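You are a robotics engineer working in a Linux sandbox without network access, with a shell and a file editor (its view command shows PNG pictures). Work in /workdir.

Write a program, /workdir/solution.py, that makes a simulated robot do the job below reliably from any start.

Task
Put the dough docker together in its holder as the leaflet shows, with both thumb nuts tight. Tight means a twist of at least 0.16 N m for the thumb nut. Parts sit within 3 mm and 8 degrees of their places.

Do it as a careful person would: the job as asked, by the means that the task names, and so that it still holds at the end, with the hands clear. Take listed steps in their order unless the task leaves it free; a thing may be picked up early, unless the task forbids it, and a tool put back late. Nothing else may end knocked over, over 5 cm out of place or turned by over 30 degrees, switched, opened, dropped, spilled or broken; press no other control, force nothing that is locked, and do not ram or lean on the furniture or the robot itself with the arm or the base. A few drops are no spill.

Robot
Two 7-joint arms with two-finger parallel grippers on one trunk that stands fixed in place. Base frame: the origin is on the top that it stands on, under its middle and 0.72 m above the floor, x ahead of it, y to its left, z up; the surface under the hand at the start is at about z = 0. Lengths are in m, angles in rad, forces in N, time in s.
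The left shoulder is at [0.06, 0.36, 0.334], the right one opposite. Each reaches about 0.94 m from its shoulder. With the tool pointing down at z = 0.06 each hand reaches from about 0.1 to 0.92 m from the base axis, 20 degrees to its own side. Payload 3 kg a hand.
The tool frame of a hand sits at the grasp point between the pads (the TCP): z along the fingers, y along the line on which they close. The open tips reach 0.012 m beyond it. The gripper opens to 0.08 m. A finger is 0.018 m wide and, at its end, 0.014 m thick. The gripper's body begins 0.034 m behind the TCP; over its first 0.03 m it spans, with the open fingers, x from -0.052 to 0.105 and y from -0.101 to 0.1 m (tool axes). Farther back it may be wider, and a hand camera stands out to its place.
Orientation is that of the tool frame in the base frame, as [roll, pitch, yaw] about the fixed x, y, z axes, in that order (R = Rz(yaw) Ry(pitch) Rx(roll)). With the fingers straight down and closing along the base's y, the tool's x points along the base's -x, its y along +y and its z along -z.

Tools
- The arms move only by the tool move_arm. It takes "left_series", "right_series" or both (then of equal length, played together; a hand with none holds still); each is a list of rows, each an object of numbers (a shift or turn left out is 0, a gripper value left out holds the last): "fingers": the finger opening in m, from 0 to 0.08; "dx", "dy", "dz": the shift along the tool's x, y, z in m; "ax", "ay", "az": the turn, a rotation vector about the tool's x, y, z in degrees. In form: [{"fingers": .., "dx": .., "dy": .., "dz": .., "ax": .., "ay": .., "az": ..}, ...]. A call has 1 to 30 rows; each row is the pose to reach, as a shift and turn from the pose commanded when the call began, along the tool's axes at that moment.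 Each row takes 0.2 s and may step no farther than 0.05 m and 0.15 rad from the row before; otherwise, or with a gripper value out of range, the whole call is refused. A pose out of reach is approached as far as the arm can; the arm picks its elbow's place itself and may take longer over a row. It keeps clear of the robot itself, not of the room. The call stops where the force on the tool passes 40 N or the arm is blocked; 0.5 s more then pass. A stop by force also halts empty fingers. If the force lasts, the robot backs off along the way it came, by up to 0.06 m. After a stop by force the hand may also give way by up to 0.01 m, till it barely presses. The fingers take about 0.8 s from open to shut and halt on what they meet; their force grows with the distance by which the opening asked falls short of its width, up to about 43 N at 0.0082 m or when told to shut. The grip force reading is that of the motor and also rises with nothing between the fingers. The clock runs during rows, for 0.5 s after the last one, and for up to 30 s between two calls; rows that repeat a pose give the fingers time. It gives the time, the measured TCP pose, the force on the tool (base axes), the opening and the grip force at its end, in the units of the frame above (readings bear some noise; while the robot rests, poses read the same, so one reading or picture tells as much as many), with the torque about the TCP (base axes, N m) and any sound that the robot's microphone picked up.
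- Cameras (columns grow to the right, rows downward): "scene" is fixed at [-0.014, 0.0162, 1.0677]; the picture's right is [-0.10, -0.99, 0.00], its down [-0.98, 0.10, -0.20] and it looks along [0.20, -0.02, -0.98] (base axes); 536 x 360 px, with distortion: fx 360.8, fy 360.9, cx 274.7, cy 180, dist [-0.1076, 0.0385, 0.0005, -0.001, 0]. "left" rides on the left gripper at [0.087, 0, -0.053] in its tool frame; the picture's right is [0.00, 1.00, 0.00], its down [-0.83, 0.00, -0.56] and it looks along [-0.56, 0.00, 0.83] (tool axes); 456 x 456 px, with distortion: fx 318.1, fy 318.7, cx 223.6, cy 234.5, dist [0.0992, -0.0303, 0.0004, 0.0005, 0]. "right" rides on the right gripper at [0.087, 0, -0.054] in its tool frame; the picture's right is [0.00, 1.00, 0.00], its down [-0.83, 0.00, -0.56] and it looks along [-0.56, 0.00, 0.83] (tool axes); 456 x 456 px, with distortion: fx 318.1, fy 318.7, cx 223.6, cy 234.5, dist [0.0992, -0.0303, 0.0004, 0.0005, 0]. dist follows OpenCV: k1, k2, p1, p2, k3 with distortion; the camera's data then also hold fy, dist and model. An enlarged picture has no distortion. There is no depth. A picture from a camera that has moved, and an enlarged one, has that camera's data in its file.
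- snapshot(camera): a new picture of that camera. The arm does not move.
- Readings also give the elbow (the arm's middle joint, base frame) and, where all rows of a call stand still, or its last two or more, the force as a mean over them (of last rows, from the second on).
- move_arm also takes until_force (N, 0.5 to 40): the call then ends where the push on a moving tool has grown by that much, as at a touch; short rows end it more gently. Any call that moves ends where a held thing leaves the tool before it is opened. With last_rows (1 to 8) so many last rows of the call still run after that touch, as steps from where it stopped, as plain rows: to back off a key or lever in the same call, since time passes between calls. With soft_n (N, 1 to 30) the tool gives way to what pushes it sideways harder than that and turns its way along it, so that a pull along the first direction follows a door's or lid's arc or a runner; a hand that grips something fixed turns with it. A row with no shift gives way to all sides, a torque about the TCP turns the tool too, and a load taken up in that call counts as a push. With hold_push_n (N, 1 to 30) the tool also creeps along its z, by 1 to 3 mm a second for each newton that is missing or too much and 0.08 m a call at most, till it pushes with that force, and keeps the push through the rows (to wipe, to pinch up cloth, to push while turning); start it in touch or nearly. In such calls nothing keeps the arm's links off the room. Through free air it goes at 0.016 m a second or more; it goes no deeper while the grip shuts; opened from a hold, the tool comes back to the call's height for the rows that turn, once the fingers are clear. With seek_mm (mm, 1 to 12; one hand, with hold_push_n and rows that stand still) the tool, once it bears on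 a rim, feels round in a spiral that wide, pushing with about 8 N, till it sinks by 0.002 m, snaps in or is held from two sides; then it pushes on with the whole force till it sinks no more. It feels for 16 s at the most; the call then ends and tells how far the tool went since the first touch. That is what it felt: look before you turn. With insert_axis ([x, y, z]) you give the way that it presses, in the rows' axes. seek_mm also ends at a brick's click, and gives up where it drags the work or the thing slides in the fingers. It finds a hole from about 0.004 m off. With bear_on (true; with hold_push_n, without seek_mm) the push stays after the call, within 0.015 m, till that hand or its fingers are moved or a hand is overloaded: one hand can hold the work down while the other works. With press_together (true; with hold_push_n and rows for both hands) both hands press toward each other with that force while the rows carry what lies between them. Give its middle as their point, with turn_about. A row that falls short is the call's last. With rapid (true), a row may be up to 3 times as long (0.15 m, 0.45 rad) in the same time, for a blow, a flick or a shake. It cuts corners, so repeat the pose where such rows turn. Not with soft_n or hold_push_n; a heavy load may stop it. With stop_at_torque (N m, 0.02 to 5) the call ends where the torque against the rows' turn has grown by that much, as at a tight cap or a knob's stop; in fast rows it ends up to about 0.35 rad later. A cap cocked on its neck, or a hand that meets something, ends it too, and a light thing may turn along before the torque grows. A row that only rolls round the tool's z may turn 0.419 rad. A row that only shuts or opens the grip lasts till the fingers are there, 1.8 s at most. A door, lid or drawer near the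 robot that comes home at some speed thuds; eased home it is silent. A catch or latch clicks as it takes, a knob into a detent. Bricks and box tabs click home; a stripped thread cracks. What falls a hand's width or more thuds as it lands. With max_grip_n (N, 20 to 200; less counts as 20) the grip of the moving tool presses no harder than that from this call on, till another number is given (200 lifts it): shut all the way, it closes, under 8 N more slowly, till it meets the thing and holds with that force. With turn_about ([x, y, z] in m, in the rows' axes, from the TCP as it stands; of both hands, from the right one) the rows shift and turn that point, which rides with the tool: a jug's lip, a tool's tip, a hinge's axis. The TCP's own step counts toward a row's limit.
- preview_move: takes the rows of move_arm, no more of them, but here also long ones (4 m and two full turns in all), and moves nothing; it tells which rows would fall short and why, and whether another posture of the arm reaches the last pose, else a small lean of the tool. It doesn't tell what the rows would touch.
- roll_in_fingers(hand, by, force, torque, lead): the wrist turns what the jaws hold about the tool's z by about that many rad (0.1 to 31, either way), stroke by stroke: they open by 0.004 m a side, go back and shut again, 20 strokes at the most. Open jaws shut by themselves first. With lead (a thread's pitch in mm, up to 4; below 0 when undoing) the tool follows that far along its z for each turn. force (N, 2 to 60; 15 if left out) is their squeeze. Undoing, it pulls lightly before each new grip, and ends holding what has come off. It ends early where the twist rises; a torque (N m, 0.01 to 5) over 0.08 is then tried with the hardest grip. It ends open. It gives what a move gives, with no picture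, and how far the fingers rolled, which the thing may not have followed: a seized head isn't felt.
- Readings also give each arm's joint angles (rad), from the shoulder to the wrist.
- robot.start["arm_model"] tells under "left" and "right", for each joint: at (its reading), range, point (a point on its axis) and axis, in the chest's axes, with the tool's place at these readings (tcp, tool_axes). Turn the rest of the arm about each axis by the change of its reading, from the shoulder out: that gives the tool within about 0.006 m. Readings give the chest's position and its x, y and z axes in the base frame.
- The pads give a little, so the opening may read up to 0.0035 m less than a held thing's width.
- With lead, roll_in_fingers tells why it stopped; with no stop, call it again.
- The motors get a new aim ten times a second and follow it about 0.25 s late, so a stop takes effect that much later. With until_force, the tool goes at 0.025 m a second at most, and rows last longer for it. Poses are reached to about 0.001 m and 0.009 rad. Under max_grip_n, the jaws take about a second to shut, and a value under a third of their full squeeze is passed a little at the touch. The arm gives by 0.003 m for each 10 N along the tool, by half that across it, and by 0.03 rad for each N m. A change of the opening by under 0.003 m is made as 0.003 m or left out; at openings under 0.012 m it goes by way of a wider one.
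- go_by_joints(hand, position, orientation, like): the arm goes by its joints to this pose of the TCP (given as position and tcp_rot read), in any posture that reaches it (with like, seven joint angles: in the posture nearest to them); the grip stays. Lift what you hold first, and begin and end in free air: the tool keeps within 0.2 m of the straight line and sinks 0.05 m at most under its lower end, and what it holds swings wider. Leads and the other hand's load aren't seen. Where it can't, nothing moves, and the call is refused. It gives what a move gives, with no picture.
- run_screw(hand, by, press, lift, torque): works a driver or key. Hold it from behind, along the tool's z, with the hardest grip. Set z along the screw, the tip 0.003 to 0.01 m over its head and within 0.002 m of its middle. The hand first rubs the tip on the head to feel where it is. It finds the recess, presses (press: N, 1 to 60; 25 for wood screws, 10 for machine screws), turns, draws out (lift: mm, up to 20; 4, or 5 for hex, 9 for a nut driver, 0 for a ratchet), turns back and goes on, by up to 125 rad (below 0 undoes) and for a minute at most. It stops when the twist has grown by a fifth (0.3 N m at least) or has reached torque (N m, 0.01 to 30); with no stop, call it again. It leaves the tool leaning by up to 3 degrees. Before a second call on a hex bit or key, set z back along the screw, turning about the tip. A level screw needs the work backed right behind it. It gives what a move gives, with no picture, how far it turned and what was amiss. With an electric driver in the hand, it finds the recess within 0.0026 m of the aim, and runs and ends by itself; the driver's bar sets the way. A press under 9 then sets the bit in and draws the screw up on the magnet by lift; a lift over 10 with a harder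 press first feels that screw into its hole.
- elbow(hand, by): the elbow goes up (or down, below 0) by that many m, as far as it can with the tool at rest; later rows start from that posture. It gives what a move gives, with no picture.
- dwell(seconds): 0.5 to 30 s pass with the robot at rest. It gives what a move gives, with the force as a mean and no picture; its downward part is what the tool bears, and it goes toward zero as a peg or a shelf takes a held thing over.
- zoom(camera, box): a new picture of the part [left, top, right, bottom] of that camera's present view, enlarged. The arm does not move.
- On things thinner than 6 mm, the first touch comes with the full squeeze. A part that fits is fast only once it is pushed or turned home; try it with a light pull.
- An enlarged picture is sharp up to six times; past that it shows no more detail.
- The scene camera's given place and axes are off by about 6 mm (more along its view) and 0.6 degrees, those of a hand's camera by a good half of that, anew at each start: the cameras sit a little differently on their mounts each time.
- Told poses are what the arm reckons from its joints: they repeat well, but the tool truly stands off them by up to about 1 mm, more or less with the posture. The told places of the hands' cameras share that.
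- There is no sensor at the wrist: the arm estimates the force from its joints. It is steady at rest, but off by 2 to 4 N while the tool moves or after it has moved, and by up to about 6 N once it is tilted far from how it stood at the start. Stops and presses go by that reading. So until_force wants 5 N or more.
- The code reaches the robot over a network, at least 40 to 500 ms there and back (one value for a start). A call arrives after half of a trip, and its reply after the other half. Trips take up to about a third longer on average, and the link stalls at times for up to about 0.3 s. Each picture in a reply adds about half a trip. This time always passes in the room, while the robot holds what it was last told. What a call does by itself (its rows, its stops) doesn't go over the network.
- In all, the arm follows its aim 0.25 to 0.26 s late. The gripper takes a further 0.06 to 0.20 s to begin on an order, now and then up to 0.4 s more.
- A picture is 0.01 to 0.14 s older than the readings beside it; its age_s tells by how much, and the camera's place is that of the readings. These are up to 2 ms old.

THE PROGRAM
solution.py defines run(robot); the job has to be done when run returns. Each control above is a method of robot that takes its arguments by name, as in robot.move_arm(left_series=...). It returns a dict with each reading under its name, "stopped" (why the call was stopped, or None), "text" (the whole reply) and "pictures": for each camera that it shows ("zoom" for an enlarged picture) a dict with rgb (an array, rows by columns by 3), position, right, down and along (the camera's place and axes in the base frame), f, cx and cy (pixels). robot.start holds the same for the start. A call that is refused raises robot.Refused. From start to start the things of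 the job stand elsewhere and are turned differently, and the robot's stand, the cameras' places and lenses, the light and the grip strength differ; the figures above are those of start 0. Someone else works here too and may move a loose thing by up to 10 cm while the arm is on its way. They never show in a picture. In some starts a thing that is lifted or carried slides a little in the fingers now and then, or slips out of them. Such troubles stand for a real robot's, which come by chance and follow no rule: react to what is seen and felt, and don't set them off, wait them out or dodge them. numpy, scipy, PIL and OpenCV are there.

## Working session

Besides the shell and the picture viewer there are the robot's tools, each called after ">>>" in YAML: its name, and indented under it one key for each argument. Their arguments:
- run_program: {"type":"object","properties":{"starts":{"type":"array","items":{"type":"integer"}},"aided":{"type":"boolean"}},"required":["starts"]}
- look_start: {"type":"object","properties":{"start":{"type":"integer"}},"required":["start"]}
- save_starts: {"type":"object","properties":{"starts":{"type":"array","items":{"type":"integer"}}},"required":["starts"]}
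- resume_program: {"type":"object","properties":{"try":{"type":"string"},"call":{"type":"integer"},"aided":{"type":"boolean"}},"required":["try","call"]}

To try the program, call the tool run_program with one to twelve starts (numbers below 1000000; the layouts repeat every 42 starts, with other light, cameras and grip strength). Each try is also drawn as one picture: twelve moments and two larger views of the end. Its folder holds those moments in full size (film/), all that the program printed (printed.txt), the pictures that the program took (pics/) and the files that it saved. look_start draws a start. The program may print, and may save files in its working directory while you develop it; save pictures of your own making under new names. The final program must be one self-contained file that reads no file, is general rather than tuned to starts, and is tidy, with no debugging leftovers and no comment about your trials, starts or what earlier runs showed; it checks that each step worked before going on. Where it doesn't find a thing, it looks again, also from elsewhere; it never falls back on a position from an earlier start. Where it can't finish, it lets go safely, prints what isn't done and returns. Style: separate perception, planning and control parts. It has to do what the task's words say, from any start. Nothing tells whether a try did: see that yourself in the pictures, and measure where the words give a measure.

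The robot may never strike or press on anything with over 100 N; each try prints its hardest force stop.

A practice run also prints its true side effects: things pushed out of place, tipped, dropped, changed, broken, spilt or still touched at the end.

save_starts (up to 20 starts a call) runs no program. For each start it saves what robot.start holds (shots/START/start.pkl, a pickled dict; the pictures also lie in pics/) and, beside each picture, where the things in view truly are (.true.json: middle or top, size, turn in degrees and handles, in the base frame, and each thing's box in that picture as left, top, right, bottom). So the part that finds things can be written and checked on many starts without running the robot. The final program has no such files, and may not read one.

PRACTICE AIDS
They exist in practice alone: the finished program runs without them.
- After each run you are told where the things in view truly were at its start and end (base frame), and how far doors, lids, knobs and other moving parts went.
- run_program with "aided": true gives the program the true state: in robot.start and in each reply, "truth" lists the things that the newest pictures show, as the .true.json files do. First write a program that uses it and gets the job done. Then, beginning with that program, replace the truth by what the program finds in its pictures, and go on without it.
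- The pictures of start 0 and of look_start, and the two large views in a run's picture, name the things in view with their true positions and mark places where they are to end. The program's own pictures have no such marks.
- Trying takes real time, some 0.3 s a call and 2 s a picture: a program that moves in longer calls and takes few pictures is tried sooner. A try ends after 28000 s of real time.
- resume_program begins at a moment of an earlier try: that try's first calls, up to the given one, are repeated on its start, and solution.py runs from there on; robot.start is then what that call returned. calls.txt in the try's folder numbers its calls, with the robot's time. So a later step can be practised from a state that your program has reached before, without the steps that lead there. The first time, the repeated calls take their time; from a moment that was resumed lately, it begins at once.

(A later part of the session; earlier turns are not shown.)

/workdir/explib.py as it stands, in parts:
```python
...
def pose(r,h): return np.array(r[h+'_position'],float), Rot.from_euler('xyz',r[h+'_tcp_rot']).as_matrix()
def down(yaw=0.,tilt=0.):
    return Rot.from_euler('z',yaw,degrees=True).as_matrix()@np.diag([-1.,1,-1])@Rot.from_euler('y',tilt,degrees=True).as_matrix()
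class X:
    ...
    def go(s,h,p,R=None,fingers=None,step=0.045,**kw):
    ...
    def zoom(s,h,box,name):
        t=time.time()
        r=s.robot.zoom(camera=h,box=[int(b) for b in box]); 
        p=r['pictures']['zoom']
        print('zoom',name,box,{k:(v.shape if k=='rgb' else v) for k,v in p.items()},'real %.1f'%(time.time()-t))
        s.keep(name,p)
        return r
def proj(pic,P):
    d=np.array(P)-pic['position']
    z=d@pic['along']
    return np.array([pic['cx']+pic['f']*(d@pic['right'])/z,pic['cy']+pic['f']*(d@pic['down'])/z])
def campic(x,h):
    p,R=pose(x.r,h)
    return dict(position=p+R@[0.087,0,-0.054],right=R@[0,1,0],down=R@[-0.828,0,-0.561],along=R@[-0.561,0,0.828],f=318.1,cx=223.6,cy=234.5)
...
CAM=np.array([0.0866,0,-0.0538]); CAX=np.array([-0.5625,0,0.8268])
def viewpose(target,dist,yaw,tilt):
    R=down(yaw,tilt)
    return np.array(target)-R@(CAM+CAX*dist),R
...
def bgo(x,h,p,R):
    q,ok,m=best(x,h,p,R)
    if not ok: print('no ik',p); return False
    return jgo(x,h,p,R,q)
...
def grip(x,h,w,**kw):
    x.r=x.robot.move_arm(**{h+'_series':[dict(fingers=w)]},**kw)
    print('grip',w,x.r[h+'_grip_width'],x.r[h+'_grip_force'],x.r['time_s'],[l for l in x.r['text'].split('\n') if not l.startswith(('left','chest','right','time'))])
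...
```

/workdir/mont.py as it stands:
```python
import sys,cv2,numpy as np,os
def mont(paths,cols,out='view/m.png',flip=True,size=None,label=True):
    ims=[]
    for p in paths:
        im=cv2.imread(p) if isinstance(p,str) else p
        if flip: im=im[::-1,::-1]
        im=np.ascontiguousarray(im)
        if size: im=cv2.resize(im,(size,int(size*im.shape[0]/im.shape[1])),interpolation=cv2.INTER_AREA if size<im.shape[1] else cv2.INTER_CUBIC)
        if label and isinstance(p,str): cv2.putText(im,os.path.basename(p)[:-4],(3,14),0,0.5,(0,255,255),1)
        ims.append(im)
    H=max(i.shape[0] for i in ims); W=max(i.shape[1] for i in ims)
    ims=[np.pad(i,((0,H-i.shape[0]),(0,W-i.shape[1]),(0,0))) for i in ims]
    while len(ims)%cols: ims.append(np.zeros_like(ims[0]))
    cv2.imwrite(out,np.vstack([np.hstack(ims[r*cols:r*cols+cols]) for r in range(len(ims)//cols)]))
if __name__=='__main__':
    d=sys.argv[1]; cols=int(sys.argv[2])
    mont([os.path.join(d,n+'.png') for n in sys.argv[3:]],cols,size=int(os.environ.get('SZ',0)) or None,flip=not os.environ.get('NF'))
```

```bash
cd /workdir && grep -v '^zoom' runs/009_start0/printed.txt | grep -v "^\['stopped" | sed 's/right_//g' | cut -c1-620 | head -9; SZ=380 python3 mont.py runs/009_start0 3 n0 n1 n2 n3 n4 n5
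```

```text
0 real 33.724698305130005 time_s: 117.2 | position: [0.2306, 0.0205, 0.1739] | tcp_rot: [3.141, 0.0, -1.293] | wrist_force: [0.7, -0.1, -0.6] | mean force: [0.69, -0.18, -0.56] | moment: [-0.04, -0.01, 0.08] | grip_width: 0.0389 | grip_force: 0.1 | joint angles: [1.086, -0.103, 0.066, 2.663, 0.012, 0.581, -0.709] | fingers rolled: 6.004 | strokes: 4
truth []
1 real 94.85026574134827 time_s: 183.0 | position: [0.2304, 0.0205, 0.1698] | tcp_rot: [-3.131, 0.005, 2.534] | wrist_force: [0.8, -1.0, 0.3] | mean force: [0.8, -1.02, 0.3] | moment: [0.04, -0.04, 0.23] | grip_width: 0.0389 | grip_force: 0.1 | joint angles: [0.576, -0.106, 0.588, 2.658, 0.101, 0.586, 1.686] | fingers rolled: 18.151 | strokes: 7
truth [{'name': 'thumb nut', 'centre': [0.23, 0.02, 0.163], 'size': [0.026, 0.026, 0.016], 'yaw': -80.0, 'tilt': 0, 'foot_top_z': [0.155, 0.171]}]
2 real 100.91554403305054 time_s: 253.9 | position: [0.2312, 0.02, 0.1662] | tcp_rot: [-3.141, -0.009, -3.103] | wrist_force: [-0.4, -0.3, 1.0] | mean force: [-0.47, -0.31, 0.98] | moment: [0.07, -0.07, 0.19] | grip_width: 0.0389 | grip_force: 0.0 | joint angles: [0.562, -0.098, 0.6, 2.663, 0.12, 0.565, 1.019] | fingers rolled: 15.027 | strokes: 7 | stopped: the twist at the wrist rose to the torque asked for
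truth [{'name': 'thumb nut', 'centre': [0.231, 0.02, 0.161], 'size': [0.026, 0.026, 0.016], 'yaw': -160.0, 'tilt': 0, 'foot_top_z': [0.153, 0.169]}]
3 real 102.72706437110901 time_s: 327.8 | position: [0.2307, 0.0219, 0.1661] | tcp_rot: [-3.138, -0.007, 2.493] | wrist_force: [0.1, 0.9, -0.5] | mean force: [0.1, 0.81, -0.63] | moment: [-0.32, 0.05, 0.01] | grip_width: 0.0392 | grip_force: 0.0 | joint angles: [0.489, -0.099, 0.677, 2.66, 0.131, 0.564, 1.702] | fingers rolled: 16.406 | strokes: 6
truth [{'name': 'thumb nut', 'centre': [0.23, 0.02, 0.161], 'size': [0.026, 0.026, 0.016], 'yaw': -166.0, 'tilt': 0, 'foot_top_z': [0.153, 0.169]}]
4 real 55.91243767738342 time_s: 359.8 | position: [0.2138, 0.0085, 0.162] | tcp_rot: [3.141, -0.035, -2.433] | wrist_force: [-0.6, -1.9, 1.1] | mean force: [-8.48, -4.54, 2.99] | moment: [-0.11, -0.1, 0.11] | grip_width: 0.0 | grip_force: 28.6 | joint angles: [0.607, -0.129, 0.586, 2.702, 0.157, 0.583, 0.347] | fingers rolled: 3.142 | strokes: 2 | stopped: the grip shut on nothing
```

View /workdir/view/m.png

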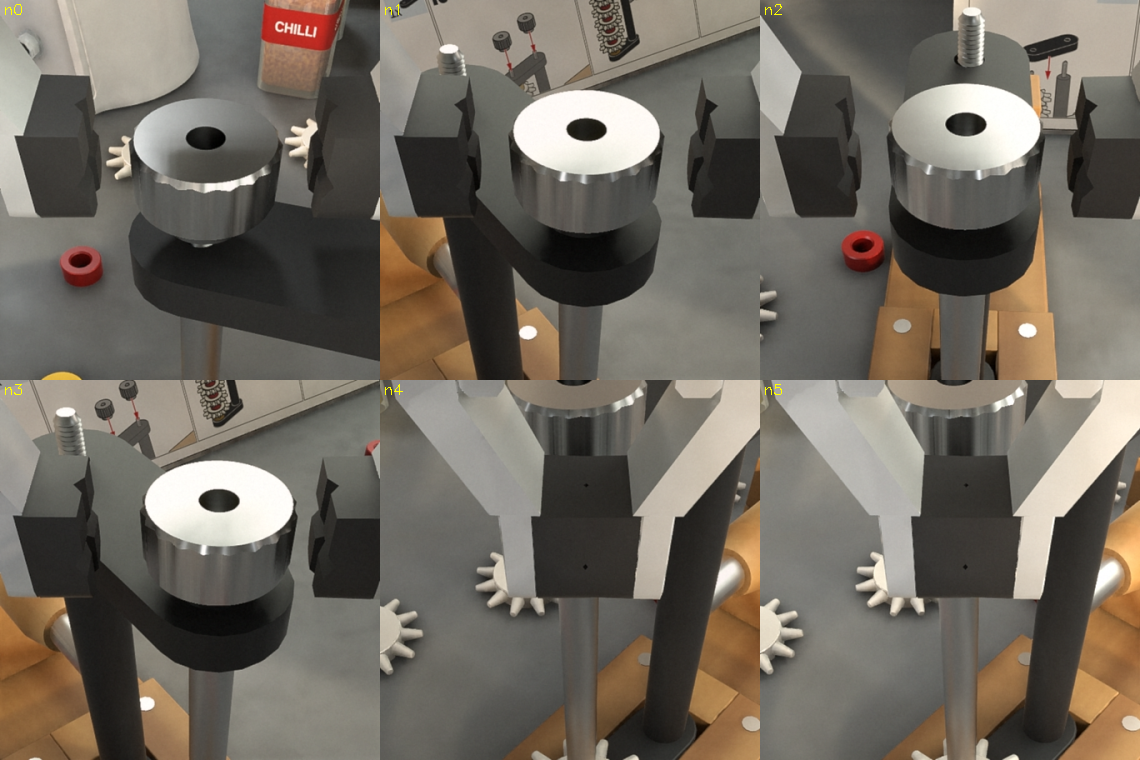

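```bash
cd /workdir && cat >> explib.py <<'E'
def extra(r): return [l for l in r['text'].split('\n') if not l.startswith(('left','chest','right','time'))]
def tr(x,h,name,near):
    r=x.robot.zoom(camera=h,box=[120,240,330,450])
    T=[t for t in r['truth'] if t['name']==name]
    T.sort(key=lambda t:np.linalg.norm(np.array(t['centre'])-near))
    return [(t['centre'],t['yaw'],t['tilt']) for t in T[:1]]
E
cat explib.py > solution.py; cat >> solution.py <<'E'
def run(robot):
    x=X(robot); h='right'
    x.r=robot.dwell(seconds=0.5)
    A=np.array([0.2304,0.0206,0.1634])
    def show(tag,t=True):
        r=x.r
        print(tag,r['time_s'],r[h+'_position'],'rot',r[h+'_tcp_rot'],'F',r[h+'_wrist_force'],'M',r[h+'_moment'],'w',r[h+'_grip_width'],r[h+'_grip_force'],'q',r[h+'_joint angles'][0],r[h+'_joint angles'][6],extra(r),tr(x,h,'thumb nut',A) if t else '')
    def turn(a,dz,step=0.41,**kw):
        n=int(np.ceil(abs(a)/step))
        p,R=pose(x.r,h)
        x.r=robot.move_arm(**{h+'_series':[dict(az=float(np.degrees(a)*i/n),dz=float(dz*i/n)) for i in range(1,n+1)]},**kw)
    total=0
    turn(2.2,0.001+2.2/6283); total+=2.2; show('first')
    for k in range(8):
        grip(x,h,0.035)
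        turn(-4.6,0); show('back',False)
        p,R=pose(x.r,h)
        R=down(np.degrees(np.arctan2(-R[1,0],-R[0,0])),0)
        x.go(h,[A[0],A[1],0.1755-total/6283],R)
        grip(x,h,0.0,max_grip_n=20)
        show('shut',False)
        if k<7:
            turn(4.6,4.6/6283,stop_at_torque=0.12); total+=4.6; show('turn %.1f'%total)
        else:
            for j in range(22):
                turn(0.2,0.2/6283); total+=0.2; show('step %.1f'%total,j%2==1)
    grip(x,h,0.035)
    show('open')
E
```

```text
(no output)
```

>>> resume_program:
  try: "runs/008_start0"
  call: 63
  aided: true

```text
start 0: the program ran to its end; ended at 191 s after 84 calls; force stops 0; side effects: none; picture: runs/010_start0/film.png
truly, at the start (base frame, m): brass collar middle [0.154, 0.058, 0.005], turned 38.0 degrees; pin wheel middle [0.239, 0.174, 0.005], turned 106.0 degrees; red spacer middle [0.131, 0.14, 0.005], turned -85.0 degrees; pin wheel middle [0.136, 0.244, 0.005], turned 179.0 degrees; red spacer middle [0.372, 0.076, 0.005], turned 97.0 degrees; pin wheel middle [0.326, 0.142, 0.005], turned -2.0 degrees; red spacer middle [0.409, -0.275, 0.005], turned 20.0 degrees; pin wheel middle [0.407, -0.135, 0.005], turned 64.0 degrees; red spacer middle [0.094, 0.059, 0.005], turned 17.0 degrees; pin wheel middle [0.463, 0.122, 0.005], turned -86.0 degrees; red spacer middle [0.227, -0.338, 0.005], turned -142.0 degrees; pin wheel middle [0.243, 0.29, 0.005], turned 68.0 degrees; brass collar middle [0.134, -0.079, 0.005], turned 123.0 degrees; side plate middle [0.315, -0.106, 0.005], turned 147.0 degrees; thumb nut middle [0.193, -0.187, 0.008], turned -100.0 degrees; thumb nut middle [0.251, -0.089, 0.008], turned -168.0 degrees
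truly, at the end (base frame, m): brass collar middle [0.154, 0.058, 0.005], turned 38.0 degrees; pin wheel middle [0.239, 0.174, 0.005], turned 106.0 degrees; red spacer middle [0.131, 0.14, 0.005], turned -85.0 degrees; pin wheel middle [0.136, 0.244, 0.005], turned 179.0 degrees; red spacer middle [0.372, 0.076, 0.005], turned 97.0 degrees; pin wheel middle [0.326, 0.142, 0.005], turned -2.0 degrees; red spacer middle [0.409, -0.275, 0.005], turned 20.0 degrees; pin wheel middle [0.23, 0.02, 0.026], turned 172.0 degrees; red spacer middle [0.094, 0.059, 0.005], turned 17.0 degrees; pin wheel middle [0.463, 0.122, 0.005], turned -86.0 degrees; red spacer middle [0.227, -0.338, 0.005], turned -142.0 degrees; pin wheel middle [0.243, 0.29, 0.005], turned 68.0 degrees; brass collar middle [0.134, -0.079, 0.005], turned 123.0 degrees; side plate middle [0.257, 0.02, 0.148], turned 90.0 degrees; thumb nut middle [0.193, -0.187, 0.008], turned -100.0 degrees; thumb nut middle [0.23, 0.02, 0.163], turned 30.0 degrees
0.969] F [0.1, 1.5, -0.7] M [-0.27, 0.07, 0.24] w 0.0248 17.7 q 2.635 -2.08 [] [([0.231, 0.021, 0.164], -169.0, 0)]
step 36.2 175.3 [0.2304, 0.0201, 0.1695] rot [3.14, 0.003, 0.766] F [-0.4, 0.3, 0.6] M [-0.07, 0.1, 0.29] w 0.0248 17.6 q 2.634 -1.876 [] 
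step 36.4 176.2 [0.2305, 0.0202, 0.1696] rot [3.141, 0.004, 0.565] F [-0.7, 1.2, 0.9] M [-0.18, -0.06, 0.08] w 0.0248 18.1 q 2.63 -1.682 [] [([0.231, 0.02, 0.164], 168.0, 0)]
step 36.6 177.4 [0.2303, 0.0201, 0.1695] rot [3.14, 0.0, 0.365] F [0.2, -0.1, -0.2] M [0.14, 0.07, 0.14] w 0.0248 17.4 q 2.63 -1.48 [] 
step 36.8 178.3 [0.2302, 0.02, 0.1695] rot [3.14, 0.002, 0.162] F [0.2, 1.5, 1.2] M [-0.29, 0.03, 0.22] w 0.0248 17.7 q 2.628 -1.281 [] [([0.231, 0.02, 0.164], 145.0, 0)]
step 37.0 179.5 [0.2303, 0.0202, 0.1695] rot [3.14, 0.004, -0.03] F [-0.1, 0.9, 0.3] M [-0.27, -0.18, 0.32] w 0.0248 17.4 q 2.625 -1.094 [] 
step 37.2 180.4 [0.2302, 0.0203, 0.1694] rot [3.142, 0.002, -0.232] F [-0.2, 1.2, -0.3] M [-0.2, -0.01, 0.19] w 0.0248 17.5 q 2.625 -0.895 [] [([0.231, 0.02, 0.163], 122.0, 0)]
step 37.4 181.7 [0.2297, 0.0202, 0.1697] rot [3.14, 0.004, -0.433] F [0.1, 1.8, 0.8] M [-0.2, -0.03, 0.22] w 0.0248 17.8 q 2.621 -0.698 [] 
step 37.6 182.6 [0.2297, 0.0202, 0.17] rot [3.14, 0.004, -0.635] F [-1.3, -0.4, 1.7] M [-0.19, -0.06, 0.2] w 0.0248 18.0 q 2.62 -0.499 [] [([0.23, 0.02, 0.164], 99.0, 0)]
step 37.8 183.8 [0.2299, 0.0203, 0.1697] rot [3.14, 0.002, -0.834] F [-0.4, -0.5, 0.8] M [0.06, -0.16, 0.24] w 0.0248 17.3 q 2.618 -0.304 [] 
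step 38.0 184.7 [0.2296, 0.0206, 0.1699] rot [3.14, 0.002, -1.035] F [-1.4, 1.8, 0.7] M [-0.2, -0.04, 0.09] w 0.0248 18.0 q 2.618 -0.106 [] [([0.23, 0.02, 0.164], 76.0, 0)]
step 38.2 185.9 [0.2298, 0.0197, 0.1698] rot [3.139, 0.002, -1.234] F [-0.2, 0.7, 0.8] M [0.01, -0.04, 0.21] w 0.0248 17.8 q 2.611 0.086 [] 
step 38.4 186.8 [0.2309, 0.0198, 0.1697] rot [3.139, 0.0, -1.437] F [-0.3, 1.4, 0.8] M [-0.21, -0.05, 0.22] w 0.0248 17.5 q 2.609 0.283 [] [([0.23, 0.02, 0.163], 53.0, 0)]
step 38.6 188.0 [0.2299, 0.0198, 0.1693] rot [3.138, 0.0, -1.63] F [0.5, 0.1, 1.4] M [-0.12, -0.16, 0.24] w 0.0248 17.8 q 2.609 0.471 [] 
step 38.8 188.9 [0.2302, 0.0198, 0.1693] rot [3.14, 0.0, -1.832] F [-0.9, 1.5, 1.7] M [-0.14, -0.11, 0.27] w 0.0248 18.0 q 2.608 0.67 [] [([0.23, 0.019, 0.163], 30.0, 0)]
grip 0.035 0.0348 0.1 190.2 []
open 190.2 [0.2303, 0.0198, 0.1696] rot [3.138, 0.0, -1.832] F [-0.9, 1.6, 0.8] M [-0.14, -0.21, 0.31] w 0.0348 0.1 q 2.606 0.668 [] [([0.23, 0.02, 0.163], 30.0, 0)]
```

```bash
cd /workdir && grep -E '^(first|turn|shut|back)' runs/010_start0/printed.txt | cut -c1-300; grep -E '^step' runs/010_start0/printed.txt | head -4
```

```text
first 90.3 [0.2308, 0.0211, 0.1751] rot [-3.14, 0.0, 2.518] F [-0.2, 0.2, 3.2] M [-0.08, 0.17, 0.23] w 0.0248 17.2 q 1.171 1.775 [] [([0.231, 0.021, 0.166], 98.0, 0)]
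back 94.9 [0.2307, 0.021, 0.174] rot [-3.138, -0.002, 0.836] F [-0.8, 0.7, 0.7] M [0.06, -0.21, 0.19] w 0.0348 0.2 q 1.573 -2.772 [] 
shut 97.5 [0.2305, 0.02, 0.1754] rot [3.138, 0.007, 0.827] F [0.6, -0.2, 0.3] M [0.03, 0.07, 0.21] w 0.0251 16.9 q 1.569 -2.756 [] 
turn 6.8 98.6 [0.2303, 0.0203, 0.1754] rot [3.136, 0.0, 0.459] F [-0.2, 0.2, 0.1] M [0.07, -0.04, 0.19] w 0.0248 16.6 q 1.506 -2.389 ['stopped in row 3 (right hand): the torque grew by the amount asked; the commanded pose is now the measured one'] [([0.231, 0.02, 0.166], 74.0, 0)]
back 104.5 [0.2293, 0.0209, 0.1756] rot [-3.138, 0.004, 2.573] F [-0.4, 0.2, 0.1] M [-0.14, -0.1, 0.17] w 0.0348 0.1 q 2.69 -3.644 [] 
shut 107.1 [0.2306, 0.0206, 0.1748] rot [-3.138, 0.004, 2.573] F [-1.5, 0.0, 0.4] M [-0.16, -0.22, 0.25] w 0.0248 17.0 q 2.686 -3.648 [] 
turn 11.4 110.3 [0.2308, 0.0202, 0.1742] rot [3.14, -0.002, -2.028] F [-2.4, -0.7, 2.5] M [0.04, -0.22, 0.23] w 0.0248 17.6 q 2.597 0.846 [] [([0.231, 0.02, 0.166], 169.0, 0)]
back 115.5 [0.2303, 0.0203, 0.174] rot [3.14, 0.0, 2.569] F [0.8, -0.8, 0.1] M [0.07, -0.08, 0.0] w 0.0348 0.0 q 2.681 -3.644 [] 
shut 117.9 [0.2299, 0.0204, 0.1736] rot [-3.14, 0.005, 2.569] F [-0.2, -0.5, -0.9] M [0.0, -0.11, 0.08] w 0.0254 17.3 q 2.686 -3.641 [] 
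turn 16.0 118.9 [0.2298, 0.0205, 0.1731] rot [-3.138, 0.01, 2.445] F [-0.4, -0.7, 0.7] M [0.15, -0.16, 0.16] w 0.0251 15.0 q 2.679 -3.519 ['stopped in row 2 (right hand): the torque grew by the amount asked; the commanded pose is now the measured one'] [([0.231, 0.02, 0.166], 157.0, 0)]
back 121.2 [0.2292, 0.0207, 0.1743] rot [3.141, 0.008, 2.574] F [-0.4, -1.0, -0.3] M [0.15, -0.25, 0.13] w 0.0348 0.0 q 2.691 -3.643 [] 
shut 124.3 [0.2301, 0.021, 0.1722] rot [-3.136, 0.002, 2.573] F [0.9, -0.6, 0.0] M [0.07, -0.06, 0.18] w 0.0251 16.0 q 2.688 -3.648 [] 
turn 20.6 125.6 [0.2302, 0.0208, 0.1721] rot [-3.141, 0.01, 1.906] F [-0.3, -1.0, 0.7] M [0.18, -0.13, 0.19] w 0.0248 21.3 q 2.649 -3.004 ['stopped in row 3 (right hand): the torque grew by the amount asked; the commanded pose is now the measured one'] [([0.231, 0.02, 0.165], 124.0, 0)]
back 129.7 [0.2285, 0.0208, 0.1724] rot [-3.136, 0.01, 2.572] F [-0.3, 1.2, 0.4] M [-0.27, 0.01, 0.23] w 0.0348 0.1 q 2.695 -3.639 [] 
shut 132.8 [0.2305, 0.0205, 0.1723] rot [-3.14, -0.002, 2.571] F [-1.5, -0.1, 0.2] M [-0.04, -0.03, 0.33] w 0.0254 16.8 q 2.681 -3.648 [] 
turn 25.2 135.9 [0.231, 0.0206, 0.1719] rot [3.136, 0.002, -2.03] F [-2.7, -0.3, 3.5] M [0.02, 0.04, 0.19] w 0.0251 20.8 q 2.599 0.853 [] [([0.231, 0.021, 0.165], -136.0, 0)]
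back 142.2 [0.2302, 0.0208, 0.172] rot [3.14, -0.004, 2.571] F [0.6, 0.9, 1.6] M [-0.16, -0.08, 0.27] w 0.0351 0.0 q 2.679 -3.648 [] 
shut 145.5 [0.2309, 0.0203, 0.1707] rot [-3.139, 0.0, 2.569] F [0.9, 1.2, 1.6] M [-0.13, -0.01, 0.19] w 0.0248 17.3 q 2.679 -3.648 [] 
turn 29.8 147.5 [0.2309, 0.0206, 0.1706] rot [3.141, 0.005, 1.311] F [-0.4, 0.8, 0.6] M [-0.2, 0.05, 0.27] w 0.0248 17.1 q 2.641 -2.417 ['stopped in row 5 (right hand): the torque grew by the amount asked; the commanded pose is now the measured one'] [([0.231, 0.021, 0.165], 151.0, 0)]
back 151.8 [0.2278, 0.0214, 0.1712] rot [-3.136, 0.012, 2.576] F [-0.1, 0.1, -0.5] M [-0.06, -0.13, 0.14] w 0.0348 0.0 q 2.695 -3.643 [] 
shut 154.5 [0.2291, 0.021, 0.1715] rot [-3.14, 0.0, 2.568] F [0.7, -0.2, 0.6] M [-0.08, -0.08, 0.16] w 0.0254 16.7 q 2.684 -3.641 [] 
turn 34.4 158.5 [0.2301, 0.0199, 0.1707] rot [3.14, 0.002, -1.454] F [-0.3, 1.1, 0.1] M [-0.17, -0.12, 0.26] w 0.0254 16.9 q 2.608 0.298 ['stopped in row 11 (right hand): the torque grew by the amount asked; the commanded pose is now the measured one'] [([0.23, 0.022, 0.164], -78.0, 0)]
back 163.5 [0.2295, 0.0206, 0.1709] rot [3.14, -0.003, 2.568] F [-0.4, -0.2, 0.2] M [0.04, -0.02, 0.19] w 0.0354 0.1 q 2.679 -3.643 [] 
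shut 166.1 [0.2304, 0.0207, 0.1698] rot [-3.136, 0.002, 2.567] F [1.0, 0.3, 0.0] M [-0.07, 0.03, 0.12] w 0.0248 17.5 q 2.683 -3.644 [] 
step 34.6 167.0 [0.2299, 0.0198, 0.1698] rot [-3.138, 0.003, 2.365] F [0.6, 0.6, 0.1] M [-0.2, 0.07, 0.29] w 0.0248 17.5 q 2.667 -3.445 [] 
step 34.8 167.9 [0.23, 0.0199, 0.1697] rot [-3.14, 0.007, 2.164] F [0.0, 0.3, 1.1] M [-0.2, -0.19, 0.19] w 0.0248 17.5 q 2.655 -3.253 [] [([0.23, 0.02, 0.164], -100.0, 0)]
step 35.0 169.2 [0.23, 0.0199, 0.1697] rot [3.142, 0.003, 1.967] F [-0.6, 1.1, 0.8] M [-0.31, -0.22, 0.28] w 0.0248 17.3 q 2.642 -3.065 [] 
step 35.2 170.1 [0.2299, 0.02, 0.1697] rot [-3.14, 0.003, 1.768] F [-0.1, 1.7, 1.2] M [-0.31, -0.13, 0.33] w 0.0248 17.9 q 2.641 -2.869 [] [([0.23, 0.021, 0.164], -123.0, 0)]
```

```bash
cd /workdir && tail -2 runs/010_start0/calls.txt; cat explib.py > solution.py; cat >> solution.py <<'E'
def run(robot):
    x=X(robot); h='right'
    x.r=robot.dwell(seconds=0.5)
    A=np.array([0.2304,0.0206,0.1634])
    def show(tag,t=True,n=1):
        r=x.r; M=[r[h+'_moment'][2]]
        for i in range(n-1): M.append(robot.dwell(seconds=0.5)[h+'_moment'][2])
        print(tag,r['time_s'],r[h+'_position'],'rot',r[h+'_tcp_rot'],'F',r[h+'_wrist_force'],'M',M,'%.3f'%np.mean(M),'w',r[h+'_grip_width'],r[h+'_grip_force'],'q',r[h+'_joint angles'][0],r[h+'_joint angles'][6],extra(r),tr(x,h,'thumb nut',A) if t else '')
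    def turn(a,dz,step=0.41,**kw):
        n=int(np.ceil(abs(a)/step))
        p,R=pose(x.r,h)
        x.r=robot.move_arm(**{h+'_series':[dict(az=float(np.degrees(a)*i/n),dz=float(dz*i/n)) for i in range(1,n+1)]},**kw)
    total=22.2
    for k in range(4):
        grip(x,h,0.035)
        turn(-3.9 if k==0 else -4.95,0); show('back',False,4)
        p,R=pose(x.r,h)
        R=down(np.degrees(np.arctan2(-R[1,0],-R[0,0])),0)
        x.go(h,[A[0],A[1],0.1745-total/6283],R)
        grip(x,h,0.0,max_grip_n=20)
        show('shut',False,4)
        if k<3:
            turn(4.95,4.95/6283,stop_at_torque=0.3); total+=4.95; show('turn %.1f'%total,True,4)
        else:
            for j in range(18):
                turn(0.1,0.1/6283); total+=0.1; show('step %.1f'%total,j%2==1 or j>7,4)
    grip(x,h,0.035); show('open',True,4)
    grip(x,h,0.0,max_grip_n=200); show('hard',True,4)
    for j in range(10):
        turn(0.1,0.1/6283); total+=0.1; show('hstep %.1f'%total,True,4)
    grip(x,h,0.035); show('open',True,4)
    p,R=pose(x.r,h)
    x.go(h,p+[0,0,0.06],R)
E
```

```text
146 190.2 s move_arm
147 190.4 s zoom
```

>>> resume_program:
  try: "runs/010_start0"
  call: 146
  aided: true

```text
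start 0: the program ran to its end; ended at 418 s after 208 calls; force stops 0; side effects: none; picture: runs/011_start0/film.png
truly, at the start (base frame, m): brass collar middle [0.154, 0.058, 0.005], turned 38.0 degrees; pin wheel middle [0.239, 0.174, 0.005], turned 106.0 degrees; red spacer middle [0.131, 0.14, 0.005], turned -85.0 degrees; pin wheel middle [0.136, 0.244, 0.005], turned 179.0 degrees; red spacer middle [0.372, 0.076, 0.005], turned 97.0 degrees; pin wheel middle [0.326, 0.142, 0.005], turned -2.0 degrees; red spacer middle [0.409, -0.275, 0.005], turned 20.0 degrees; pin wheel middle [0.407, -0.135, 0.005], turned 64.0 degrees; red spacer middle [0.094, 0.059, 0.005], turned 17.0 degrees; pin wheel middle [0.463, 0.122, 0.005], turned -86.0 degrees; red spacer middle [0.227, -0.338, 0.005], turned -142.0 degrees; pin wheel middle [0.243, 0.29, 0.005], turned 68.0 degrees; brass collar middle [0.134, -0.079, 0.005], turned 123.0 degrees; side plate middle [0.315, -0.106, 0.005], turned 147.0 degrees; thumb nut middle [0.193, -0.187, 0.008], turned -100.0 degrees; thumb nut middle [0.251, -0.089, 0.008], turned -168.0 degrees
truly, at the end (base frame, m): brass collar middle [0.154, 0.058, 0.005], turned 38.0 degrees; pin wheel middle [0.239, 0.174, 0.005], turned 106.0 degrees; red spacer middle [0.131, 0.14, 0.005], turned -85.0 degrees; pin wheel middle [0.136, 0.244, 0.005], turned 179.0 degrees; red spacer middle [0.372, 0.076, 0.005], turned 97.0 degrees; pin wheel middle [0.326, 0.142, 0.005], turned -2.0 degrees; red spacer middle [0.409, -0.275, 0.005], turned 20.0 degrees; pin wheel middle [0.23, 0.02, 0.026], turned 172.0 degrees; red spacer middle [0.094, 0.059, 0.005], turned 17.0 degrees; pin wheel middle [0.463, 0.122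, 0.005], turned -86.0 degrees; red spacer middle [0.227, -0.338, 0.005], turned -142.0 degrees; pin wheel middle [0.243, 0.29, 0.005], turned 68.0 degrees; brass collar middle [0.134, -0.079, 0.005], turned 123.0 degrees; side plate middle [0.258, 0.02, 0.148], turned 89.0 degrees; thumb nut middle [0.193, -0.187, 0.008], turned -100.0 degrees; thumb nut middle [0.231, 0.021, 0.161], turned -172.0 degrees
p 0.0 0.0251 42.8 360.6 []
hard 360.6 [0.2306, 0.0212, 0.1684] rot [3.139, 0.0, 0.267] F [-1.3, 0.0, 0.7] M [0.09, 0.08, 0.08, 0.09] 0.085 w 0.0251 42.8 q 2.635 -1.381 [] [([0.231, 0.021, 0.161], -159.0, 0)]
hstep 39.0 365.4 [0.2306, 0.0211, 0.1684] rot [3.14, 0.0, 0.169] F [-0.9, 0.5, 0.8] M [0.17, 0.15, 0.15, 0.15] 0.155 w 0.0246 42.8 q 2.634 -1.285 [] [([0.231, 0.021, 0.161], -159.0, 0)]
hstep 39.1 370.0 [0.2303, 0.0213, 0.1684] rot [3.138, -0.002, 0.079] F [0.3, 1.2, 0.7] M [0.56, 0.38, 0.33, 0.31] 0.395 w 0.0246 43.1 q 2.635 -1.192 [] [([0.231, 0.021, 0.161], -160.0, 0)]
hstep 39.2 374.7 [0.2303, 0.0214, 0.1685] rot [3.138, 0.0, -0.021] F [-1.9, 1.0, 1.2] M [0.64, 0.46, 0.36, 0.34] 0.450 w 0.0246 43.2 q 2.634 -1.096 [] [([0.231, 0.021, 0.161], -165.0, 0)]
hstep 39.3 379.6 [0.2303, 0.0212, 0.1685] rot [3.14, 0.0, -0.119] F [-3.5, 2.5, -0.1] M [0.66, 0.43, 0.37, 0.33] 0.448 w 0.0246 43.0 q 2.632 -1.0 [] [([0.231, 0.021, 0.161], -169.0, 0)]
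hstep 39.4 384.4 [0.2303, 0.0215, 0.1685] rot [3.138, -0.005, -0.22] F [-3.2, 3.2, 0.2] M [0.62, 0.44, 0.37, 0.36] 0.448 w 0.0251 43.0 q 2.634 -0.899 [] [([0.231, 0.021, 0.161], -170.0, 0)]
hstep 39.5 389.1 [0.2306, 0.0213, 0.1684] rot [3.138, -0.005, -0.321] F [-0.1, 1.4, 1.3] M [0.52, 0.45, 0.39, 0.37] 0.432 w 0.0251 43.2 q 2.632 -0.799 [] [([0.231, 0.021, 0.161], -171.0, 0)]
hstep 39.6 394.0 [0.2304, 0.0208, 0.1684] rot [-3.14, -0.004, -0.432] F [0.1, 0.8, 2.1] M [0.32, 0.26, 0.26, 0.27] 0.278 w 0.0251 42.9 q 2.627 -0.688 [] [([0.231, 0.02, 0.161], -171.0, 0)]
hstep 39.7 398.7 [0.2303, 0.021, 0.1684] rot [-3.142, -0.004, -0.532] F [-1.6, -0.9, -0.4] M [0.14, 0.12, 0.11, 0.09] 0.115 w 0.0248 42.6 q 2.628 -0.592 [] [([0.231, 0.021, 0.161], -171.0, 0)]
hstep 39.8 403.5 [0.2303, 0.0212, 0.1684] rot [3.142, -0.005, -0.627] F [0.0, -1.1, 0.2] M [0.3, 0.23, 0.18, 0.19] 0.225 w 0.0246 42.8 q 2.63 -0.497 [] [([0.231, 0.021, 0.161], -171.0, 0)]
hstep 39.9 408.3 [0.2303, 0.0214, 0.1684] rot [-3.142, -0.007, -0.717] F [-1.2, 2.1, 0.4] M [0.61, 0.41, 0.33, 0.28] 0.408 w 0.0248 43.0 q 2.63 -0.41 [] [([0.231, 0.021, 0.161], -172.0, 0)]
grip 0.035 0.0348 0.0 413.2 []
open 413.2 [0.2303, 0.0213, 0.1683] rot [-3.141, -0.005, -0.735] F [-1.7, 1.5, 0.1] M [0.12, 0.12, 0.12, 0.12] 0.120 w 0.0348 0.0 q 2.63 -0.391 [] [([0.231, 0.021, 0.161], -172.0, 0)]
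go right [0.2303 0.0213 0.2283] err [ 0.4 -0.3  0.5] [ 0.04 -0.04  0.  ] stop None t 418.1 F [-1.1, 2.2, 0.9] w 0.0348 q [2.597, -1.225, -1.33, 2.515, -1.178, 1.431, -0.422] real 1.4 []
```

```bash
cd /workdir && grep -E '^(turn|shut|back|step|open)' runs/011_start0/printed.txt | sed 's/rot \[[^]]*\]//' | cut -c1-260
```

```text
back 195.0 [0.2305, 0.0203, 0.1697]  F [0.3, 0.9, 1.6] M [0.29, 0.29, 0.29, 0.29] 0.290 w 0.0348 0.0 q 2.642 -3.178 [] 
shut 201.0 [0.2303, 0.0202, 0.1711]  F [-0.5, -0.3, 1.2] M [0.23, 0.22, 0.23, 0.22] 0.225 w 0.0257 16.6 q 2.642 -3.168 [] 
turn 27.1 207.8 [0.2299, 0.0205, 0.1704]  F [-0.1, -0.2, 0.8] M [0.21, 0.19, 0.2, 0.2] 0.200 w 0.0257 16.9 q 2.594 1.674 [] [([0.23, 0.021, 0.162], 107.0, 0)]
back 216.1 [0.2296, 0.0203, 0.1709]  F [-0.3, 1.3, -0.4] M [0.18, 0.22, 0.22, 0.22] 0.210 w 0.0356 0.0 q 2.648 -3.171 [] 
shut 222.2 [0.2311, 0.0205, 0.1697]  F [0.2, 0.3, 1.0] M [0.25, 0.24, 0.24, 0.25] 0.245 w 0.0251 16.1 q 2.644 -3.161 [] 
turn 32.1 229.1 [0.2308, 0.0204, 0.169]  F [2.0, 0.4, 1.8] M [0.13, 0.1, 0.1, 0.11] 0.110 w 0.0248 20.9 q 2.597 1.693 [] [([0.23, 0.02, 0.162], -178.0, 0)]
back 237.4 [0.2305, 0.0207, 0.1686]  F [-0.7, 1.0, -0.7] M [0.18, 0.18, 0.18, 0.18] 0.180 w 0.0348 0.1 q 2.642 -3.166 [] 
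shut 243.3 [0.2307, 0.0207, 0.1694]  F [-0.1, 0.3, 0.6] M [0.16, 0.16, 0.16, 0.16] 0.160 w 0.0254 16.8 q 2.642 -3.163 [] 
turn 37.1 250.6 [0.2306, 0.0205, 0.1686]  F [-0.6, 0.5, -0.5] M [0.1, 0.09, 0.09, 0.09] 0.092 w 0.0254 17.3 q 2.599 1.688 [] [([0.231, 0.021, 0.161], -101.0, 0)]
back 258.9 [0.2307, 0.0205, 0.1689]  F [-0.4, 2.5, 0.4] M [0.28, 0.29, 0.28, 0.28] 0.283 w 0.0354 0.0 q 2.644 -3.17 [] 
shut 265.0 [0.2307, 0.0205, 0.1688]  F [-0.1, 2.5, 0.4] M [0.27, 0.28, 0.28, 0.28] 0.278 w 0.0251 16.4 q 2.644 -3.164 [] 
step 37.2 269.5 [0.2306, 0.0207, 0.1688]  F [0.5, 0.0, 0.5] M [0.19, 0.2, 0.21, 0.21] 0.202 w 0.0251 16.7 q 2.644 -3.068 [] 
step 37.3 273.9 [0.2306, 0.0207, 0.1688]  F [-0.3, -0.1, -0.3] M [0.29, 0.3, 0.3, 0.31] 0.300 w 0.0251 16.7 q 2.644 -2.969 [] [([0.231, 0.021, 0.161], -112.0, 0)]
step 37.4 278.8 [0.2306, 0.0208, 0.1688]  F [-0.2, -0.2, 1.5] M [0.29, 0.29, 0.29, 0.29] 0.290 w 0.0251 15.9 q 2.642 -2.866 [] 
step 37.5 283.2 [0.2305, 0.0208, 0.1687]  F [-0.6, 1.6, 0.9] M [0.26, 0.25, 0.27, 0.27] 0.263 w 0.0251 17.4 q 2.642 -2.773 [] [([0.231, 0.021, 0.161], -124.0, 0)]
step 37.6 287.9 [0.2306, 0.0208, 0.1687]  F [-0.3, -0.1, -0.3] M [0.26, 0.25, 0.25, 0.26] 0.255 w 0.0251 16.5 q 2.642 -2.67 [] 
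step 37.7 292.5 [0.2305, 0.0209, 0.1687]  F [-1.2, -0.4, 0.1] M [0.16, 0.13, 0.12, 0.13] 0.135 w 0.0251 16.6 q 2.641 -2.573 [] [([0.231, 0.021, 0.161], -135.0, 0)]
step 37.8 297.4 [0.2305, 0.0208, 0.1687]  F [-0.5, -0.1, 0.6] M [0.05, 0.03, 0.03, 0.02] 0.033 w 0.0251 17.2 q 2.642 -2.471 [] 
step 37.9 301.8 [0.2305, 0.0209, 0.1687]  F [0.2, 0.1, 1.1] M [0.43, 0.36, 0.36, 0.35] 0.375 w 0.0251 17.1 q 2.641 -2.375 [] [([0.231, 0.021, 0.161], -147.0, 0)]
step 38.0 306.6 [0.2304, 0.0209, 0.1688]  F [-0.5, -0.2, -1.2] M [0.26, 0.26, 0.26, 0.25] 0.258 w 0.0254 17.3 q 2.641 -2.276 [] [([0.231, 0.021, 0.161], -150.0, 0)]
step 38.1 311.4 [0.2302, 0.0211, 0.1687]  F [-0.7, 0.5, 1.0] M [0.45, 0.41, 0.41, 0.4] 0.417 w 0.0257 18.6 q 2.641 -2.173 [] [([0.231, 0.022, 0.161], -150.0, 1)]
step 38.2 316.1 [0.2303, 0.0211, 0.1687]  F [-0.3, 0.6, 0.9] M [0.26, 0.23, 0.24, 0.23] 0.240 w 0.0257 18.2 q 2.641 -2.072 [] [([0.231, 0.022, 0.161], -150.0, 1)]
step 38.3 320.9 [0.2303, 0.0212, 0.1686]  F [-1.4, -0.8, -0.2] M [0.27, 0.23, 0.24, 0.23] 0.242 w 0.0254 17.0 q 2.641 -1.974 [] [([0.231, 0.022, 0.161], -150.0, 0)]
step 38.4 326.3 [0.2304, 0.0212, 0.1687]  F [-2.5, 1.4, 0.8] M [0.2, 0.2, 0.2, 0.2] 0.200 w 0.0248 21.0 q 2.639 -1.878 [] [([0.231, 0.022, 0.161], -151.0, 0)]
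step 38.5 331.0 [0.2303, 0.0212, 0.1687]  F [-0.2, 1.1, 1.4] M [0.41, 0.32, 0.3, 0.31] 0.335 w 0.0248 20.7 q 2.639 -1.78 [] [([0.231, 0.022, 0.161], -156.0, 0)]
step 38.6 335.7 [0.2302, 0.0213, 0.1686]  F [0.0, 2.6, -0.2] M [0.37, 0.27, 0.24, 0.23] 0.278 w 0.0251 21.4 q 2.639 -1.686 [] [([0.231, 0.022, 0.161], -158.0, 0)]
step 38.7 341.1 [0.2308, 0.0209, 0.1685]  F [-0.3, 0.1, 1.2] M [0.22, 0.19, 0.19, 0.19] 0.198 w 0.0254 20.5 q 2.635 -1.58 [] [([0.231, 0.021, 0.161], -158.0, 0)]
step 38.8 345.9 [0.2307, 0.0211, 0.1685]  F [-0.9, 1.6, 0.6] M [0.31, 0.28, 0.28, 0.27] 0.285 w 0.0254 21.9 q 2.635 -1.485 [] [([0.231, 0.021, 0.161], -159.0, 0)]
step 38.9 350.6 [0.2306, 0.0211, 0.1685]  F [-1.1, 0.1, 0.8] M [0.17, 0.12, 0.12, 0.1] 0.128 w 0.0254 20.7 q 2.635 -1.381 [] [([0.231, 0.021, 0.161], -159.0, 0)]
open 355.6 [0.2305, 0.0212, 0.1684]  F [-1.3, 0.0, 0.8] M [0.08, 0.07, 0.07, 0.07] 0.073 w 0.0354 0.1 q 2.635 -1.381 [] [([0.231, 0.021, 0.161], -158.0, 0)]
open 413.2 [0.2303, 0.0213, 0.1683]  F [-1.7, 1.5, 0.1] M [0.12, 0.12, 0.12, 0.12] 0.120 w 0.0348 0.0 q 2.63 -0.391 [] [([0.231, 0.021, 0.161], -172.0, 0)]
```

```bash
cd /workdir && cat explib.py > solution.py; cat >> solution.py <<'E'
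def run(robot):
    x=X(robot)
    log=[]
    def rec(h,tag,r,key):
        log.append(dict(hand=h,tag=tag,pic=r['pictures'][key],truth=r.get('truth'),r={k:v for k,v in x.r.items() if k not in('pictures','truth')}))
    def snap(h,tag): rec(h,tag,robot.snapshot(camera=h),h)
    def zm(h,P,half,tag):
        u=np.clip(proj(campic(x,h),P),half,456-half)
        rec(h,tag,robot.zoom(camera=h,box=[int(u[0]-half),int(u[1]-half),int(u[0]+half),int(u[1]+half)]),'zoom')
    def park(h):
        s=1 if h=='left' else -1
        bgo(x,h,[0.25,0.68*s,0.48],down(60*s,0))
    park('left')
    for h,sts in(('right',[(0.42,-0.28,15),(0.22,-0.28,30),(0.22,-0.04,30)]),('left',[(0.42,-0.02,15),(0.42,0.22,15),(0.22,0.22,30)])):
        for cx,cy,t in sts:
            R=down(0,t); p=np.array([cx,cy,0.45])-R@CAM
            bgo(x,h,p,R); snap(h,'survey')
            x.go(h,p+[0.045,0,0],R); snap(h,'survey')
            x.go(h,p+[0,0.045,0],R); snap(h,'survey')
        T=[t for l in log for t in l['truth'] if t['name']=='docker frame']
        if T:
            F=np.array(T[0]['centre']); print(T[0])
            A=np.array([F[0]-0.0936,F[1],0.1634]); B=A+[0.0514,0,0]
            s=1 if h=='left' else -1
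            for i,(yaw,tilt,dist) in enumerate([(0,20,0.2),(-60*s,0,0.14),(-130*s,0,0.14),(50*s,0,0.14)]):
                p,R=viewpose((A+B)/2,dist,yaw,tilt)
                if not bgo(x,h,p,R): continue
                zm(h,A-[0,0,0.012],45,'A'); zm(h,B-[0,0,0.012],45,'B')
        park(h)
    pickle.dump(dict(log=log,start={k:v for k,v in robot.start.items() if k!='pictures'}),open('log.pkl','wb'))
E
```

```text
(no output)
```

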